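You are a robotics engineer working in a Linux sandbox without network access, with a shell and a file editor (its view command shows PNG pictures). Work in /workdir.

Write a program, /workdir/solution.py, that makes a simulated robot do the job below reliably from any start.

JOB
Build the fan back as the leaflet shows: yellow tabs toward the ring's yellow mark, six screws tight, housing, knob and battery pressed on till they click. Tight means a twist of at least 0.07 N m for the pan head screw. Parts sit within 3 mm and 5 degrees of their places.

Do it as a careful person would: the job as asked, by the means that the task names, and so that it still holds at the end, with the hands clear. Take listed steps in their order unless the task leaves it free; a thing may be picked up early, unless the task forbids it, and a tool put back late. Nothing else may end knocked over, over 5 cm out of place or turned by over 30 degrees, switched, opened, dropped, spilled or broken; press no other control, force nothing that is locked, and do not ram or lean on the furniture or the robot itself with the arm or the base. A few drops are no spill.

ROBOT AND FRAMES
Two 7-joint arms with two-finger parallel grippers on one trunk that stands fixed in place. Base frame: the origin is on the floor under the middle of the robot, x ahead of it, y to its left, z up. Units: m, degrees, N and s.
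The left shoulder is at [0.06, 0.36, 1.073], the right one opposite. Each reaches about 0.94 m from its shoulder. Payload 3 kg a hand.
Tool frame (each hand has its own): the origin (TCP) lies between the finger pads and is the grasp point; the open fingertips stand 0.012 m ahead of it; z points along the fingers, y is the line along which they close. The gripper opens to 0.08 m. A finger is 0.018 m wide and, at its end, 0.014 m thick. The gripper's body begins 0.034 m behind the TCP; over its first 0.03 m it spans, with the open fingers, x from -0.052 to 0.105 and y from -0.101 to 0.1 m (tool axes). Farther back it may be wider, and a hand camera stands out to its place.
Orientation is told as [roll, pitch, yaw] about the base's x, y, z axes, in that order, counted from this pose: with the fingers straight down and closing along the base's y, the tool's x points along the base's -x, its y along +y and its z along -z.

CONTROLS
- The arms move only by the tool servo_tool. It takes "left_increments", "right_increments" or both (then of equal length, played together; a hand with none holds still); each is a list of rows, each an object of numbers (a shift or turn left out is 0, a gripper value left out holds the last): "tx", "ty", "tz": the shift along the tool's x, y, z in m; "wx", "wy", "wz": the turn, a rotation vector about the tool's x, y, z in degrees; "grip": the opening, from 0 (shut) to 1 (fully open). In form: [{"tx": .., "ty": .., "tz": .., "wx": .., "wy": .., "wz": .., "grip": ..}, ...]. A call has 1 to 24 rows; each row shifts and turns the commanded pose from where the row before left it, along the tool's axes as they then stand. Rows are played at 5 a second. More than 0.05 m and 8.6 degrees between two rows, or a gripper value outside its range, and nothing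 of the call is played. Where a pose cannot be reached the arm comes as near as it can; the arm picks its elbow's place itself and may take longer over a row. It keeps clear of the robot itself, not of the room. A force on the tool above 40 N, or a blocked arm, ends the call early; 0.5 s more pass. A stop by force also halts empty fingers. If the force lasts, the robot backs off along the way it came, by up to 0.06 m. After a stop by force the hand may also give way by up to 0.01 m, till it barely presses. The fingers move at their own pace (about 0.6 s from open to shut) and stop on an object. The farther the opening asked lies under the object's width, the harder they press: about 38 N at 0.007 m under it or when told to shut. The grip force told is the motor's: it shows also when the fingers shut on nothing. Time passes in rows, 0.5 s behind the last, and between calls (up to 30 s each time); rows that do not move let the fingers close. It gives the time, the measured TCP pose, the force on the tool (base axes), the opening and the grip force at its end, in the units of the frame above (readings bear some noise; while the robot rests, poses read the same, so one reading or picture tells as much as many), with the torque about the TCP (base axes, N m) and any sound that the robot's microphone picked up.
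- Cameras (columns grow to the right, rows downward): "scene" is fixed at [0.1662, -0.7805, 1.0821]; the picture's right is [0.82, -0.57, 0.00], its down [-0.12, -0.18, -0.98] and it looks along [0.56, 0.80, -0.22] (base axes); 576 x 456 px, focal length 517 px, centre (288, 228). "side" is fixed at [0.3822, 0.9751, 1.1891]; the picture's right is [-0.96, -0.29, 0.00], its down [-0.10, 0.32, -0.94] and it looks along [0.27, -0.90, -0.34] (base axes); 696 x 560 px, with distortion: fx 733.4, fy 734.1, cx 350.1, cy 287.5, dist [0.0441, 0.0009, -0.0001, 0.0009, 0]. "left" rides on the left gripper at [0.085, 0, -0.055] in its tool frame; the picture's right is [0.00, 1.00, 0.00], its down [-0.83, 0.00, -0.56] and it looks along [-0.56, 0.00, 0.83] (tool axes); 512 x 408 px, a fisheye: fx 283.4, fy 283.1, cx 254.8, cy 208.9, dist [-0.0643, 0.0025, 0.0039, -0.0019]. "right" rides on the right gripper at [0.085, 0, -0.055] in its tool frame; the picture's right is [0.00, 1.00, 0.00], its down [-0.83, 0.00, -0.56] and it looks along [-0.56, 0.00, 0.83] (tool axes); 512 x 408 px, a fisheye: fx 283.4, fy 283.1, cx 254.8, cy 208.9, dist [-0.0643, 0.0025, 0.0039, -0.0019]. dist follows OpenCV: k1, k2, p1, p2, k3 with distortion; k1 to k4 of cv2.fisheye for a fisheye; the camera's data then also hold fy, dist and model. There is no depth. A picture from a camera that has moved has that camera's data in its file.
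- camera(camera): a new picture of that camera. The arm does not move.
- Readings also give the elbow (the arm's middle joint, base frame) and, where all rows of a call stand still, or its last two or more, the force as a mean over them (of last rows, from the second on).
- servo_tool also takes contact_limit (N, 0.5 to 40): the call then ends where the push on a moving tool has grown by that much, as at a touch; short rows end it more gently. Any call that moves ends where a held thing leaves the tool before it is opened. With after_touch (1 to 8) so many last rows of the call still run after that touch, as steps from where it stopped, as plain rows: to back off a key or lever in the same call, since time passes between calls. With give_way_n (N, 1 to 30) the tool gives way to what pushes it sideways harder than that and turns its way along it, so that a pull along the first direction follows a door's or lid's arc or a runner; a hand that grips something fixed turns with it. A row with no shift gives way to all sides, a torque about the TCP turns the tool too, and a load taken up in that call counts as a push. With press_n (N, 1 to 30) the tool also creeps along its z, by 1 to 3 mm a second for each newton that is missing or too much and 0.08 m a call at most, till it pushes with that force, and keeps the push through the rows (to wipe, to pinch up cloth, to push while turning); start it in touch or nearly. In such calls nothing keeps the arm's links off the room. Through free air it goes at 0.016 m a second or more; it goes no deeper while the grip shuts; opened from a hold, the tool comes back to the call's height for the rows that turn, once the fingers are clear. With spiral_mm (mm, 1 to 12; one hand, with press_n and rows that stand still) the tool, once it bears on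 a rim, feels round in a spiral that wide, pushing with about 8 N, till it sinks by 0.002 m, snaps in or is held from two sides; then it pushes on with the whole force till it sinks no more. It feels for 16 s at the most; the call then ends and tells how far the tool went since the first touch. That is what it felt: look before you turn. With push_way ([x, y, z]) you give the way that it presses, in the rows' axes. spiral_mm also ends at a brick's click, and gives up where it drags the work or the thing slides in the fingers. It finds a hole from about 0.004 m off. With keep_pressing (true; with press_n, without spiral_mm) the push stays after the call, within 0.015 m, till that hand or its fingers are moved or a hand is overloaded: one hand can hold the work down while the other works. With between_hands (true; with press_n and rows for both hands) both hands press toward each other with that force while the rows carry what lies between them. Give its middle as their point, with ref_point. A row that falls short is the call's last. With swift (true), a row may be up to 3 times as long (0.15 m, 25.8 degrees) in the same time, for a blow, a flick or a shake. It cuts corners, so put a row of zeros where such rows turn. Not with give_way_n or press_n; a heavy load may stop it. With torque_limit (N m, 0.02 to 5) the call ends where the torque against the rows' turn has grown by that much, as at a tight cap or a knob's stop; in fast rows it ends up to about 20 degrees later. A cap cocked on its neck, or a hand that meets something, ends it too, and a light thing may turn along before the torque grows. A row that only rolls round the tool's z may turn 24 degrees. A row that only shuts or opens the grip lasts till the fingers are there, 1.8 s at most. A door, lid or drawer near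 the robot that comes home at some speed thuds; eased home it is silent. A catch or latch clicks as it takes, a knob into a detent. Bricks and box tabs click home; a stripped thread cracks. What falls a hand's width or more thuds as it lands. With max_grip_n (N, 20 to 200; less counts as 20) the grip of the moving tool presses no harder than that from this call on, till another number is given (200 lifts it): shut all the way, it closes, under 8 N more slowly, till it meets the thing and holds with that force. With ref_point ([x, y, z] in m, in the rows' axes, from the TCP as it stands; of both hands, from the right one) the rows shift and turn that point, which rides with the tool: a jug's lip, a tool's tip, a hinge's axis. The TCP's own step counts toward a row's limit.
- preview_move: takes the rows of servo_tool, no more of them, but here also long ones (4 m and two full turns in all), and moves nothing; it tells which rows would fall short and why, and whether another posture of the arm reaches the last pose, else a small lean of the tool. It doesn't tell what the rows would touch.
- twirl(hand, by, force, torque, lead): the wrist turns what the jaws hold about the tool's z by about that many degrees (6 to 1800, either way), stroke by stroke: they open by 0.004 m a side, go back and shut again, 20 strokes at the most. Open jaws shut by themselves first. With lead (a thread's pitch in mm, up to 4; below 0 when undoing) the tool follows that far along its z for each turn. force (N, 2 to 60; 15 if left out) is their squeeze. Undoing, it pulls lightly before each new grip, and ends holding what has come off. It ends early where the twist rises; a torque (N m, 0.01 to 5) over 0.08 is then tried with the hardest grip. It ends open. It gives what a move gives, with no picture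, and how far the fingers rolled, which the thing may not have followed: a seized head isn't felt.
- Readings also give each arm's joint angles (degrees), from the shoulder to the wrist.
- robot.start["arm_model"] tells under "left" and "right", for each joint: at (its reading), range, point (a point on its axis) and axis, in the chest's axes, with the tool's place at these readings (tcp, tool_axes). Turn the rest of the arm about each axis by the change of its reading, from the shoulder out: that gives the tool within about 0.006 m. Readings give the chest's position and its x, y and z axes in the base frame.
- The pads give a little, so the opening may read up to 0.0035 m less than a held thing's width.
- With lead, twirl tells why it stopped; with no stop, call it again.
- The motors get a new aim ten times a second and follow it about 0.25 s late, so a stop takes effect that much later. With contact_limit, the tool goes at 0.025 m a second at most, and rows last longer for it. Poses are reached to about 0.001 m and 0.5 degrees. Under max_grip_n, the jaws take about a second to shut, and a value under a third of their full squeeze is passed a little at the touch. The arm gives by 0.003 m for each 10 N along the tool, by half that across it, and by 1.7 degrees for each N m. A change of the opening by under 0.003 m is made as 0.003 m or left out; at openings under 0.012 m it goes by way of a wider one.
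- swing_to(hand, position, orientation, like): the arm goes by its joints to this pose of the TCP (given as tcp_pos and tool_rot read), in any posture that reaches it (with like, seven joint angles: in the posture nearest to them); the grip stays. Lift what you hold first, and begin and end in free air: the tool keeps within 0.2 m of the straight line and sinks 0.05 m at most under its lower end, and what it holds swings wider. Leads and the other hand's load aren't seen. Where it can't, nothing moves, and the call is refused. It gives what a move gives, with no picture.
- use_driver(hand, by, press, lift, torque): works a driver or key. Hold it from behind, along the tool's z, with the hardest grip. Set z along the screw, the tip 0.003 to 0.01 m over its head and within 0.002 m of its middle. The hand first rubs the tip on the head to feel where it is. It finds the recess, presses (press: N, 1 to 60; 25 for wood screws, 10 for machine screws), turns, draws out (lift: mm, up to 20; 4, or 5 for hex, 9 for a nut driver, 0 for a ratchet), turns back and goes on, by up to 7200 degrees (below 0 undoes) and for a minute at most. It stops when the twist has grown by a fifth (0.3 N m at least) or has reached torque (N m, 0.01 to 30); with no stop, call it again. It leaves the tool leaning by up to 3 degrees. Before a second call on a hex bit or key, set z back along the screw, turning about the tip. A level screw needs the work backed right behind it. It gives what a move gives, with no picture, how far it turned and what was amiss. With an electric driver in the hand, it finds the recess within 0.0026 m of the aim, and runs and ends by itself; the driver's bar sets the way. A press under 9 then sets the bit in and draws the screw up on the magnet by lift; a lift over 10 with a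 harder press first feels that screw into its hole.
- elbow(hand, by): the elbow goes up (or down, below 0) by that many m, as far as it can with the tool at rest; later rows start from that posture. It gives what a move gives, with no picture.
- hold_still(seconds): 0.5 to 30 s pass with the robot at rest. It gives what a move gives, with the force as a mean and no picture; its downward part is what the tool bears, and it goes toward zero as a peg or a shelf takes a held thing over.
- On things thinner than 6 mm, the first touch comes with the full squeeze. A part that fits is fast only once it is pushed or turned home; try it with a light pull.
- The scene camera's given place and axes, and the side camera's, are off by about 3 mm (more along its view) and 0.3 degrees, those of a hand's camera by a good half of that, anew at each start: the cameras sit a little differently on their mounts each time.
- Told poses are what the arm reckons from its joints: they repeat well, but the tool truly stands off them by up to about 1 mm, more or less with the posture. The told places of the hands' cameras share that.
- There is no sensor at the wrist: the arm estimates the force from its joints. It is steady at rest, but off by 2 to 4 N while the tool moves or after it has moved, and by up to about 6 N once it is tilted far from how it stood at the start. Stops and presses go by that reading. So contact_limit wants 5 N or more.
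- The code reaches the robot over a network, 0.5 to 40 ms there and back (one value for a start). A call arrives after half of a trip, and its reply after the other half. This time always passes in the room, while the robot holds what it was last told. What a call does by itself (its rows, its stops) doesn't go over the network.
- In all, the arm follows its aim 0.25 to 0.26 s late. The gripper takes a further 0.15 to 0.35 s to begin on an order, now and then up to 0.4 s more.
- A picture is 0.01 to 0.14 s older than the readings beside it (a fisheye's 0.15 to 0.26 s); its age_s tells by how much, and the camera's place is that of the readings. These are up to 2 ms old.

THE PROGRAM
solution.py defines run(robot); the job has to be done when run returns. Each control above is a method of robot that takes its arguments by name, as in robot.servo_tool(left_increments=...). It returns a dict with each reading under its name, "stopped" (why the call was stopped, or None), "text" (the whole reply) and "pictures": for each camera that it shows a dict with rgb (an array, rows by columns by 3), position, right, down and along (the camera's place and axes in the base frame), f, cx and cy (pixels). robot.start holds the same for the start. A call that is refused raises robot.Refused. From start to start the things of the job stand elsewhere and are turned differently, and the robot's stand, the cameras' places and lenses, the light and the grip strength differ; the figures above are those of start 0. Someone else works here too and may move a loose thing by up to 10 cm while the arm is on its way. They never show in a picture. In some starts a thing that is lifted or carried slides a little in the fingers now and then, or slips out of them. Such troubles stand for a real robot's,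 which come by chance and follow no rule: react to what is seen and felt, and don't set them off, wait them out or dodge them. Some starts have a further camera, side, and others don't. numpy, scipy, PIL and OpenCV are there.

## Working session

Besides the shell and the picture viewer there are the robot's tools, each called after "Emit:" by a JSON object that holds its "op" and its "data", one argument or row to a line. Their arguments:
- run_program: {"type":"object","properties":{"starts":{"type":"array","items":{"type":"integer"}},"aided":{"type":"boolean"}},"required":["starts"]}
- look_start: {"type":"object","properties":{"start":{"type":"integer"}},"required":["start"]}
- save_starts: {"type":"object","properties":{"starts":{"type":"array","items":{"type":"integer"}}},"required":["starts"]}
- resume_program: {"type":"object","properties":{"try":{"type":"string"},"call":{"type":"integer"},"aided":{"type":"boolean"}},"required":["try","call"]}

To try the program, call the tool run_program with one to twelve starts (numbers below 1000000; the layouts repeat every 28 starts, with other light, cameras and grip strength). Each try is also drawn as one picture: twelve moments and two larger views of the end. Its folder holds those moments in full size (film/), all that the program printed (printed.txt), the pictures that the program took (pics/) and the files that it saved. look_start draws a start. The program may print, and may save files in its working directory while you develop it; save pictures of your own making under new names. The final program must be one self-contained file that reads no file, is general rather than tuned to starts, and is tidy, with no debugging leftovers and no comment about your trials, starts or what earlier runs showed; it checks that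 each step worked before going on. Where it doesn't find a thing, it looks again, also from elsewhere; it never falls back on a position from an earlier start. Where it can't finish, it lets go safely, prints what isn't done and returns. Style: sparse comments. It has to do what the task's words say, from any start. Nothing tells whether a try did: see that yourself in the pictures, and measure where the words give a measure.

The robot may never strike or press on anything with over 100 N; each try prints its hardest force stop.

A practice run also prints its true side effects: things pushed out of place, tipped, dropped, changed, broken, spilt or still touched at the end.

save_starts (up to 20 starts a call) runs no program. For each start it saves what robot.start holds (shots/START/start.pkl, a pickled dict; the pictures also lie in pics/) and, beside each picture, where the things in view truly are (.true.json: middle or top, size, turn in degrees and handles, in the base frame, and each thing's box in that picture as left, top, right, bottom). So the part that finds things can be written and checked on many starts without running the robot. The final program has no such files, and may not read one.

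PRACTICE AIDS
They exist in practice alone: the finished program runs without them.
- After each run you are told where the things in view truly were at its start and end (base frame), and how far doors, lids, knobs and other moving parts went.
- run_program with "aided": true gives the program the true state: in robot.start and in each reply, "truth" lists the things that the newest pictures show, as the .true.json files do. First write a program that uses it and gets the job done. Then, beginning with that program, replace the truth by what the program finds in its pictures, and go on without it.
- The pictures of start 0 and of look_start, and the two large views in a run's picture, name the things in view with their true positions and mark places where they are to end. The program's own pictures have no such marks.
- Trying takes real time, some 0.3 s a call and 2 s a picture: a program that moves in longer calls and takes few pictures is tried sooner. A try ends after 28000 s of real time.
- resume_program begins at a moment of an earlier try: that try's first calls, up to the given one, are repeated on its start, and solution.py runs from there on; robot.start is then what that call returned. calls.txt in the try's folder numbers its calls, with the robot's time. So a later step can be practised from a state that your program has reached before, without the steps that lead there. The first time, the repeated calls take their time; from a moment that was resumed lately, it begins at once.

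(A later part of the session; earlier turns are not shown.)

```bash
cd /workdir && wc prog/*.py
```

```text
  277  1437 10700 prog/a_geom.py
   60   339  3152 prog/b_view.py
  316  2087 16549 prog/b_wsight.py
  190   939  8724 prog/c_arm.py
  218  1697 12493 prog/d_plan.py
  311  1912 17073 prog/e_work.py
  466  2267 22699 prog/f_job.py
   81   789  6375 prog/z_dev.py
 1919 11467 97765 total
```

```bash
cd /workdir && cat prog/a_geom.py prog/c_arm.py
```

```text
"""Builds the fan back: guard, four screws, handle, two screws, housing, knob and battery."""
from collections import namedtuple
from contextlib import suppress
from functools import cached_property, lru_cache
from itertools import pairwise, product

import cv2
import numpy as np
from scipy import ndimage
from scipy.optimize import minimize
from scipy.spatial import ConvexHull
from scipy.spatial.transform import Rotation

BENCH = 0.75
UP = np.array([0.0, 0.0, 1.0])
FINGERS_DOWN = np.diag([-1.0, 1.0, -1.0])


class Setback(Exception):
    """A step went wrong and may be tried again."""


class NoGrasp(Setback):
    """A thing cannot be taken where it is thought to lie."""


class Refusal(Setback):
    """The robot did not accept a call."""


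class GiveUp(Exception):
    """The job cannot be finished."""


# Poses are 4 x 4 matrices, lengths metres, angles degrees.

def pose(place=(0, 0, 0), axes=np.eye(3)):
    result = np.eye(4)
    result[:3, :3], result[:3, 3] = axes, place
    return result


def turn(vector):
    return Rotation.from_rotvec(vector, degrees=True).as_matrix()


def flat(place, yaw=0.0):
    return pose(place, turn(UP * yaw))


def tool_axes(yaw, pitch=0.0, roll=0.0):
    return Rotation.from_euler('xyz', [roll, pitch, yaw], degrees=True).as_matrix() @ FINGERS_DOWN


def tool_angles(tool):
    return Rotation.from_matrix(tool[..., :3, :3] @ FINGERS_DOWN).as_euler('xyz', degrees=True)


def inverse(frame):
    return np.linalg.inv(frame)


def apply(frame, points):
    points = np.asarray(points, float)
    offset = frame[..., :3, 3] if points.ndim == 1 else frame[..., None, :3, 3]
    return points @ np.swapaxes(frame[..., :3, :3], -1, -2) + offset


def shifted(frame, by):
    result = np.array(frame)
    result[..., :3, 3] += by
    return result


def at_height(frame, height):
    result = np.array(frame)
    result[..., 2, 3] = height
    return result


def swivelled(frame, point, vector):
    return pose(point, turn(vector)) @ pose(-np.asarray(point)) @ frame


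def yaw_of(frame):
    return np.degrees(np.arctan2(frame[..., 1, 0], frame[..., 0, 0]))


def levelled(frame, height):
    return flat([*frame[:2, 3], height], yaw_of(frame))


def angle_between(a, b):
    trace = np.sum(a[..., :3, :3] * b[..., :3, :3], (-1, -2))
    return np.degrees(np.arccos(np.clip((trace - 1) / 2, -1, 1)))


def length(vector):
    return np.linalg.norm(vector, axis=-1)


def apart(a, b):
    return length(a[..., :3, 3] - b[..., :3, 3])


def wrap(angle, period=360.0):
    return (angle + period / 2) % period - period / 2


# Weights on log(r, g, b) that rise from a solid's surroundings to the solid.
ANY = (0.0, 0.0, 0.0)
DARK = (-0.33, -0.34, -0.33)
LIGHT = (0.33, 0.34, 0.33)
WARM = (1.4, -0.7, -0.7)
YELLOW = (0.9, 0.5, -1.0)
BLUE = (-0.3, -1.3, 1.8)
STEEL = (-0.3, 0.0, 1.2)


class Solid:
    """A convex piece. Its outline is looked for in pictures if it has a tone."""

    def __init__(self, points, tone=None, opaque=True):
        self.points, self.tone, self.opaque = np.array(points, float), tone, opaque
        hull = ConvexHull(self.points)
        self.planes = np.unique(hull.equations.round(6), axis=0)
        edges = [(np.delete(hull.simplices[i], k), (i, j))
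                 for i, row in enumerate(hull.neighbors) for k, j in enumerate(row)
                 if i < j and hull.equations[i, :3] @ hull.equations[j, :3] < 0.9999]
        self.ends = self.points[[ends for ends, _ in edges]]
        self.sides = hull.equations[[list(sides) for _, sides in edges]]

    def moved(self, frame):
        return Solid(apply(frame, self.points), self.tone, self.opaque)

    def distance(self, points):
        return (points @ self.planes[:, :3].T + self.planes[:, 3]).max(-1)

    def outline(self, eye):
        facing = self.sides @ np.append(eye, 1) > 0
        return self.ends[facing[:, 0] != facing[:, 1]]

    def hides(self, points, eye, margin):
        start = points @ self.planes[:, :3].T + self.planes[:, 3] - margin
        slope = (eye - points) @ self.planes[:, :3].T + 1e-12
        crossing = -start / slope
        return np.where(slope < 0, crossing, 0).max(1) < np.where(slope > 0, crossing, 1).min(1)


# The builders below take millimetres.

def box(x, y, z, tone=None, corner=0.0):
    outline = [(x[i] - np.sign(i - .5) * corner * (1 - np.cos(a)), y[j] - np.sign(j - .5) * corner * (1 - np.sin(a)))
               for i in (0, 1) for j in (0, 1) for a in np.radians([0, 45, 90])]
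    return Solid(np.array([(*point, level) for point in outline for level in z]) / 1000, tone)


def lathe(profile, tone=None, at=(0, 0), facets=20, opaque=True):
    angles = np.arange(facets) * 2 * np.pi / facets
    points = [(at[0] + r * np.cos(a), at[1] + r * np.sin(a), z) for z, r in profile for a in angles]
    return Solid(np.array(points) / 1000, tone, opaque)


def bore(x, y, z, radius, tone=DARK):
    return lathe([(z + .25, radius), (z + .3, radius)], tone, (x, y), 12)


def rod(a, b, radius, tone=None):
    ball = np.array([v / length(v) for v in np.array(list(product((-1, 0, 1), repeat=3))) if v.any()]) * radius
    return Solid(np.vstack([ball + a, ball + b]) / 1000, tone)


def arc(radii, angles, z, tone=None):
    points = [(r * np.cos(a), r * np.sin(a), level) for r in radii for a in np.radians(angles) for level in z]
    return Solid(np.array(points) / 1000, tone)


def round_about(solids, yaws):
    return [solid.moved(flat((0, 0, 0), yaw)) for yaw in yaws for solid in solids]


def handle_half(side):
    y = 45 * side
    return [box((-19.5, 19.5), (y - 9, y + 9), (0, 2.3), ANY, 2), box((-19, -3), (y - 8, y + 8), (2, 10), ANY),
            bore(10, y, 2.3, 2.6, ANY), rod((-11, y, 8), (-11, y, 22), 6.2, ANY),
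            rod((-11, y, 22), (-11, 41 * side, 33.5), 6.2, ANY),
            rod((-11, 41 * side, 33.5), (-11, 34 * side, 39), 6.2, ANY)]


# Each thing's frame has its origin under its middle. In the fan's parts, -x points to the yellow mark.
BLOCK_HOLES = [(x, y, 20) for x in (-15, 15) for y in (-30, 0, 30)]
SHAPES = {
    'block': [box((-30, 30), (-45, 45), (0, 20), BLUE, 2), *(bore(*hole, 2.15) for hole in BLOCK_HOLES)],
    'stand': [box((-35, 35), (-95, 95), (0, 70), WARM), bore(0, 42, 70, 4.5), lathe([(70, 3), (100, 3)], at=(0, -42)),
              lathe([(100, 11), (165, 15), (188, 14), (196, 8)], YELLOW, (0, -42))],
    'driver': [Solid(np.vstack([box((-21, 21), (-21, 21), (116, 215), corner=5).points,
                                box((-17, 17), (-17, 17), (114, 220), corner=4).points]), WARM),
               lathe([(86, 9), (114, 19)]), box((-30.8, 20), (-4, 4), (98, 106), WARM), lathe([(0, .6), (5, 2.7), (86, 2.7)], ANY)],
    'jig': [box((-156, 156), (-156, 156), (0, 12), corner=25),
            *round_about([box((139, 155), (-24, 24), (12, 29)), lathe([(12, 9), (16, 9)], at=(135, 135))],
                         (0, 90, 180, 270))],
    'ring': [*(arc((122, 138), (a, a + 7.5), (0, 27), DARK) for a in np.arange(0, 360, 7.5)),
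             arc((123.5, 136.5), (172, 188), (27.3, 27.5), YELLOW),
             *round_about([box((122, 138), y, (27, 31)) for y in ((-12, -9), (9, 12))], (45, 135, 225, 315))],
    'guard': [lathe([(0, 120.5), (20, 120.5), (40, 115), (52, 100), (58, 60)], facets=48, opaque=False),
              lathe([(57, 36), (58.5, 36)], ANY, facets=32), box((-22, 22), (-18, 18), (58.9, 73.3), ANY),
              *(box((-103.3, -56.7), (y - 12.7, y + 12.7), (55, 74), YELLOW) for y in (-45, 45)),
              *round_about([box((119.7, 138), (-7.8, 7.8), (5, 6.5), STEEL), bore(130, 0, 6.5, 2.65)],
                           (45, 135, 225, 315))],
    'handle': [*handle_half(1), *handle_half(-1), rod((-11, -34, 39), (-11, 34, 39), 6.2, ANY)],
    'housing': [box((-53.5, 53.5), (-27.5, 27.5), (0, 24), ANY, 4),
                lathe([(24.4, 3), (31, 3), (33, 1.5)], LIGHT, (-36, 0), 12),
                *(box(x, (-25, 25), (24.4, 33), ANY) for x in ((-11, -6.5), (48.5, 53))),
                *(box((-11, 53), y, (24.4, 33), ANY) for y in ((-25, -20.5), (20.5, 25))),
                *(box((13, 29), (y - 1.3, y + 1.3), (24.4, 24.6), LIGHT) for y in (-10, 0, 10))],
    'knob': [lathe([(0, 11.6), (17, 11.6)], WARM)],
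    'battery': [box((-27, 27), (-20, 20), (0, 8), ANY), box((-32.5, 32.5), (-25.5, 25.5), (8, 18), ANY, 4),
                box((-31, 31), (-24, 24), (18, 43.5), ANY, 4)],
    'screw': [lathe([(0, 1.9), (12, 1.9)], ANY, facets=12), lathe([(12, 4.1), (16, 4.1), (18, 2.7)], ANY, facets=12)],
}
DRIVER_SEAT = pose((0, 0.042, 0.006))
SHAPES['full stand'] = SHAPES['stand'] + [solid.moved(DRIVER_SEAT) for solid in SHAPES['driver']]


@lru_cache
def finger_solids(opening):
    half = opening * 500
    return round_about([box((-9, 9), (half, half + 13.5), (-8, 12)),
                        box((-10.5, 10.5), (half + 2, half + 25), (-34, -8))], (0, 180))


HAND_SOLIDS = [
    Solid([(x * s, y * t, z) for x, y, z in [(.02, .102, -.034), (.031, .104, -.075), (.031, .1, -.102)]
           for s in (-1, 1) for t in (-1, 1)]),
    box((-53, -20), (-17, 17), (-80, -41)), box((76, 113), (-16, 16), (-82, -46)),
    rod((30, 0, -105), (95, 0, -64), 9), lathe([(-100, 46), (-295, 46)], facets=12),
    box((-46, 46), (-100, 100), (-145, -105), corner=40),
]


def surface_points(solids, spacing):
    points = []
    for solid in solids:
        for a, b, c in solid.points[ConvexHull(solid.points).simplices]:
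            n = int(2 * max(length(a - b), length(b - c), length(c - a)) / spacing) + 1
            i, j = np.triu_indices(n + 1)
            points.append(a + np.outer(i, b - a) / n + np.outer(n - j, c - a) / n)
    points = np.vstack([solid.points for solid in solids] + points)
    return points[np.unique(np.round(points / spacing), axis=0, return_index=True)[1]]


def radius_of(solids):
    return max(length(solid.points[:, :2]).max() for solid in solids)


class Thing:
    """Something on the bench. With a carrier (a hand or another thing), `local` is its pose in that."""

    def __init__(self, kind, local, solids=None):
        self.kind, self.local, self.carrier = kind, local, None
        self.solids = SHAPES[kind] if solids is None else solids

    @property
    def pose(self):
        return self.local if self.carrier is None else self.carrier.pose @ self.local

    @property
    def place(self):
        return self.pose[:3, 3]

    def put(self, frame, carrier=None):
        self.local, self.carrier = frame if carrier is None else inverse(carrier.pose) @ frame, carrier

    def rides_on(self, other):
        if isinstance(self.carrier, Thing) and self.carrier.rides_on(other):
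            return True
        return other is not None and other in (self, self.carrier)


class Chain:
    """The kinematics of one arm, for many poses at once."""

    def __init__(self, model, chest):
        self.at, self.limits = np.array(model['at']), np.array(model['range']) + (1.0, -1.0)
        self.limits[3, 0] = 34
        self.axes = np.array(model['axis']) @ chest[:3, :3].T
        self.axes /= length(self.axes)[:, None]
        self.points = apply(chest, model['point'])
        self.tool = chest @ pose(model['tcp'], Rotation.from_matrix(np.array(model['tool_axes']).T).as_matrix())
        self.shoulder = self.points[1]
        self.base_sense, self.roll_sense = np.sign(self.axes[0, 2]), -np.sign(self.axes[6] @ self.tool[:3, 2])

    def bearing(self, tools):
        offset = tools[..., :3, 3] - self.shoulder
        return np.degrees(np.arctan2(offset[..., 1], offset[..., 0]))

    def forward(self, joints):
        frame = np.tile(np.eye(4), (len(joints), 1, 1))
        axes, points = [], []
        for axis, point, angle in zip(self.axes, self.points, (joints - self.at).T):
            axes.append(frame[:, :3, :3] @ axis)
            points.append(apply(frame, point))
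            step = np.tile(np.eye(4), (len(joints), 1, 1))
            step[:, :3, :3] = turn(np.outer(angle, axis))
            step[:, :3, 3] = point - step[:, :3, :3] @ point
            frame = frame @ step
        return frame @ self.tool, np.stack(axes, 1), np.stack(points, 1)

    def solve(self, tools, spare=3, near=None):
        """Joint angles, near the given ones or else with the elbow on top, and whether they reach the poses."""
        low, high = self.limits[:, 0] + spare, self.limits[:, 1] - spare
        bearing, middle = self.bearing(tools), self.limits[6].mean()
        joints = np.tile([0.0, 20.0, 0.0, 100.0, 0.0, 60.0, 0.0], (len(tools), 1))
        joints[:, 0] = bearing * self.base_sense
        joints[:, 6] = middle + wrap((tool_angles(tools)[:, 2] - bearing) * self.roll_sense - middle)
        if near is not None:
            joints[:] = near
        free = np.tile([1.0, 1, near is not None, 1, 1, 1, 1], (len(tools), 1))
        for count in range(28):
            reached, axes, points = self.forward(joints)
            twist = Rotation.from_matrix(tools[:, :3, :3] @ np.swapaxes(reached[:, :3, :3], 1, 2)).as_rotvec()
            error = np.hstack([tools[:, :3, 3] - reached[:, :3, 3], twist * 0.3])
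            if length(error).max() < 1e-4:
                break
            rates = np.concatenate([np.cross(axes, reached[:, None, :3, 3] - points), axes * 0.3], 2) * free[..., None]
            gram = np.swapaxes(rates, 1, 2) @ rates + np.eye(6) * (2e-5 + 0.05 * length(error) ** 2)[:, None, None]
            step = np.degrees((rates @ np.linalg.solve(gram, error[..., None]))[..., 0])
            wanted = joints + step / np.maximum(1, np.abs(step).max(1) / 25)[:, None]
            joints = np.clip(wanted, low, high)
            if count >= 10:
                free = ((joints > low) & (joints < high)).astype(float)
        return joints, (length(error) < 5e-4) & (np.abs(joints[:, 2]) < 40)

    def strain(self, joints):
        room = np.minimum(joints - self.limits[:, 0], self.limits[:, 1] - joints)
        return np.sum(np.maximum(1 - room / 16, 0) ** 2, 1) * 2.5 + (joints[:, 2] / 30) ** 2

    def underside(self, joints):
        """Points under the wrist and the forearm."""
        _, axes, points = self.forward(joints)
        wrist, elbow, across = points[:, 5], points[:, 3], axes[:, 5]
        centres = np.stack([wrist + (elbow - wrist) * along + across * side
                            for along in (0, .15, .3, .5, .7) for side in (-.075, 0, .075)], 1)
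        ball = np.array([v / length(v) for v in np.array(list(product((-1, 0, 1), (-1, 0, 1), (-1, 0)))) if v.any()])
        return (centres[:, :, None] + ball * 0.056).reshape(len(joints), -1, 3)


class Hand:
    """One arm with its gripper. `aim` is the pose that it was last told to take."""

    def __init__(self, link, side):
        self.link, self.side = link, side
        start = link.reply
        self.chain = Chain(start['arm_model'][side], pose(start['chest position'], np.array(start['chest axes']).T))
        self.aim = self.pose
        self.lens_shift, self.grasp, self.misses = np.zeros(3), None, []

    def reading(self, name):
        return np.array(self.link.reply[f'{self.side}_{name}'], float)

    @property
    def pose(self):
        roll, pitch, yaw = self.reading('tool_rot')
        return pose(self.reading('tcp_pos'), tool_axes(yaw, pitch, roll))

    @property
    def width(self):
        return float(self.reading('width'))

    @staticmethod
    def rows(start, end, pace=0.045):
        spin = Rotation.from_matrix(start[:3, :3].T @ end[:3, :3]).as_rotvec(degrees=True)
        count = int(max(1, np.ceil(apart(start, end) / pace), np.ceil(length(spin) / 8.4)))
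        shifts = [(end - start)[:3, 3] / count @ start[:3, :3] @ turn(spin * i / count) for i in range(count)]
        return [dict(zip(('tx', 'ty', 'tz', 'wx', 'wy', 'wz'), map(float, [*shift, *spin / count]))) for shift in shifts]

    def play(self, rows, **options):
        for first in range(0, len(rows), 24):
            reply = self.link.call('servo_tool', **{f'{self.side}_increments': rows[first:first + 24]}, **options)
            why = reply['stopped'] or ''
            if 'out of reach' in reply['text']:
                self.aim = self.pose
                raise Setback(f'the {self.side} arm fell short')
            if 'left the tool' in why or 'passed its limit' in why or 'blocked' in why or why and not options:
                self.aim = self.pose
                raise Setback(why)
            if why:
                break
        return reply

    def follow(self, end, pace=0.03):
        if not np.allclose(self.aim, end):
            rows, self.aim = self.rows(self.aim, end, pace), end
            self.play(rows)

    def swing(self, tool, joints, halvings=3):
        try:
            reply = self.link.call('swing_to', hand=self.side, position=tool[:3, 3].tolist(),
                                   orientation=tool_angles(tool).tolist(), like=joints.tolist())
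        except Refusal:
            if not halvings:
                raise
            note('halving')
            midway = (self.reading('joint angles') + joints) / 2
            self.swing(self.chain.forward(midway[None])[0][0], midway, halvings - 1)
            return self.swing(tool, joints, halvings - 1)
        note('swung', tool, joints)
        self.aim = tool
        if reply['stopped'] or apart(self.pose, tool) > 0.01:
            self.aim = self.pose
            raise Setback(reply['stopped'] or f'the {self.side} arm fell short')

    def lift(self, by, pace=0.015):
        self.follow(shifted(self.aim, UP * by), pace)

    def settle(self, points):
        """Corrects the hand until those points of the tool stand where they were told to."""
        for _ in range(3):
            if length(apply(self.aim, points) - apply(self.pose, points)).max() < 0.0007:
                break
            self.play([{key: 0.8 * value for key, value in row.items()} for row in self.rows(self.pose, self.aim)])

    def catch_up(self):
        self.aim = at_height(self.aim, self.pose[2, 3])

    def lower(self, height, pace=0.003, force=6):
        """Goes down until the TCP is at that height; tells whether it touched something first."""
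        end = at_height(self.aim, height)
        rows, self.aim = self.rows(self.aim, end, pace), end
        touched = self.play(rows, contact_limit=force)['stopped'] is not None
        if touched:
            self.catch_up()
        return touched

    def press(self, force, rows=5, **options):
        reply = self.play([{'tz': 0.0}] * rows, press_n=force, push_way=(-self.aim[2, :3]).tolist(), **options)
        if reply['stopped']:
            self.aim = self.pose
        self.catch_up()
        return reply

    def grip(self, opening):
        self.play([{'grip': float(np.clip(opening / 0.08, 0, 1))}])

    def open_wide(self):
        if self.width < 0.078:
            self.grip(0.08)

    def picture(self):
        self.play([{'tz': 0.0}])
        picture = self.link.call('camera', camera=self.side)['pictures'][self.side]
        return View(picture, self.width, self.lens_shift)


class Link:
    """The robot, and its newest readings."""

    def __init__(self, robot):
        self.robot, self.reply = robot, dict(robot.start)

    def call(self, name, **arguments):
        try:
            reply = getattr(self.robot, name)(**arguments)
        except self.robot.Refused as refusal:
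            raise Refusal(f'{name} was refused: {refusal}') from refusal
        self.reply.update(reply)
        return reply
```

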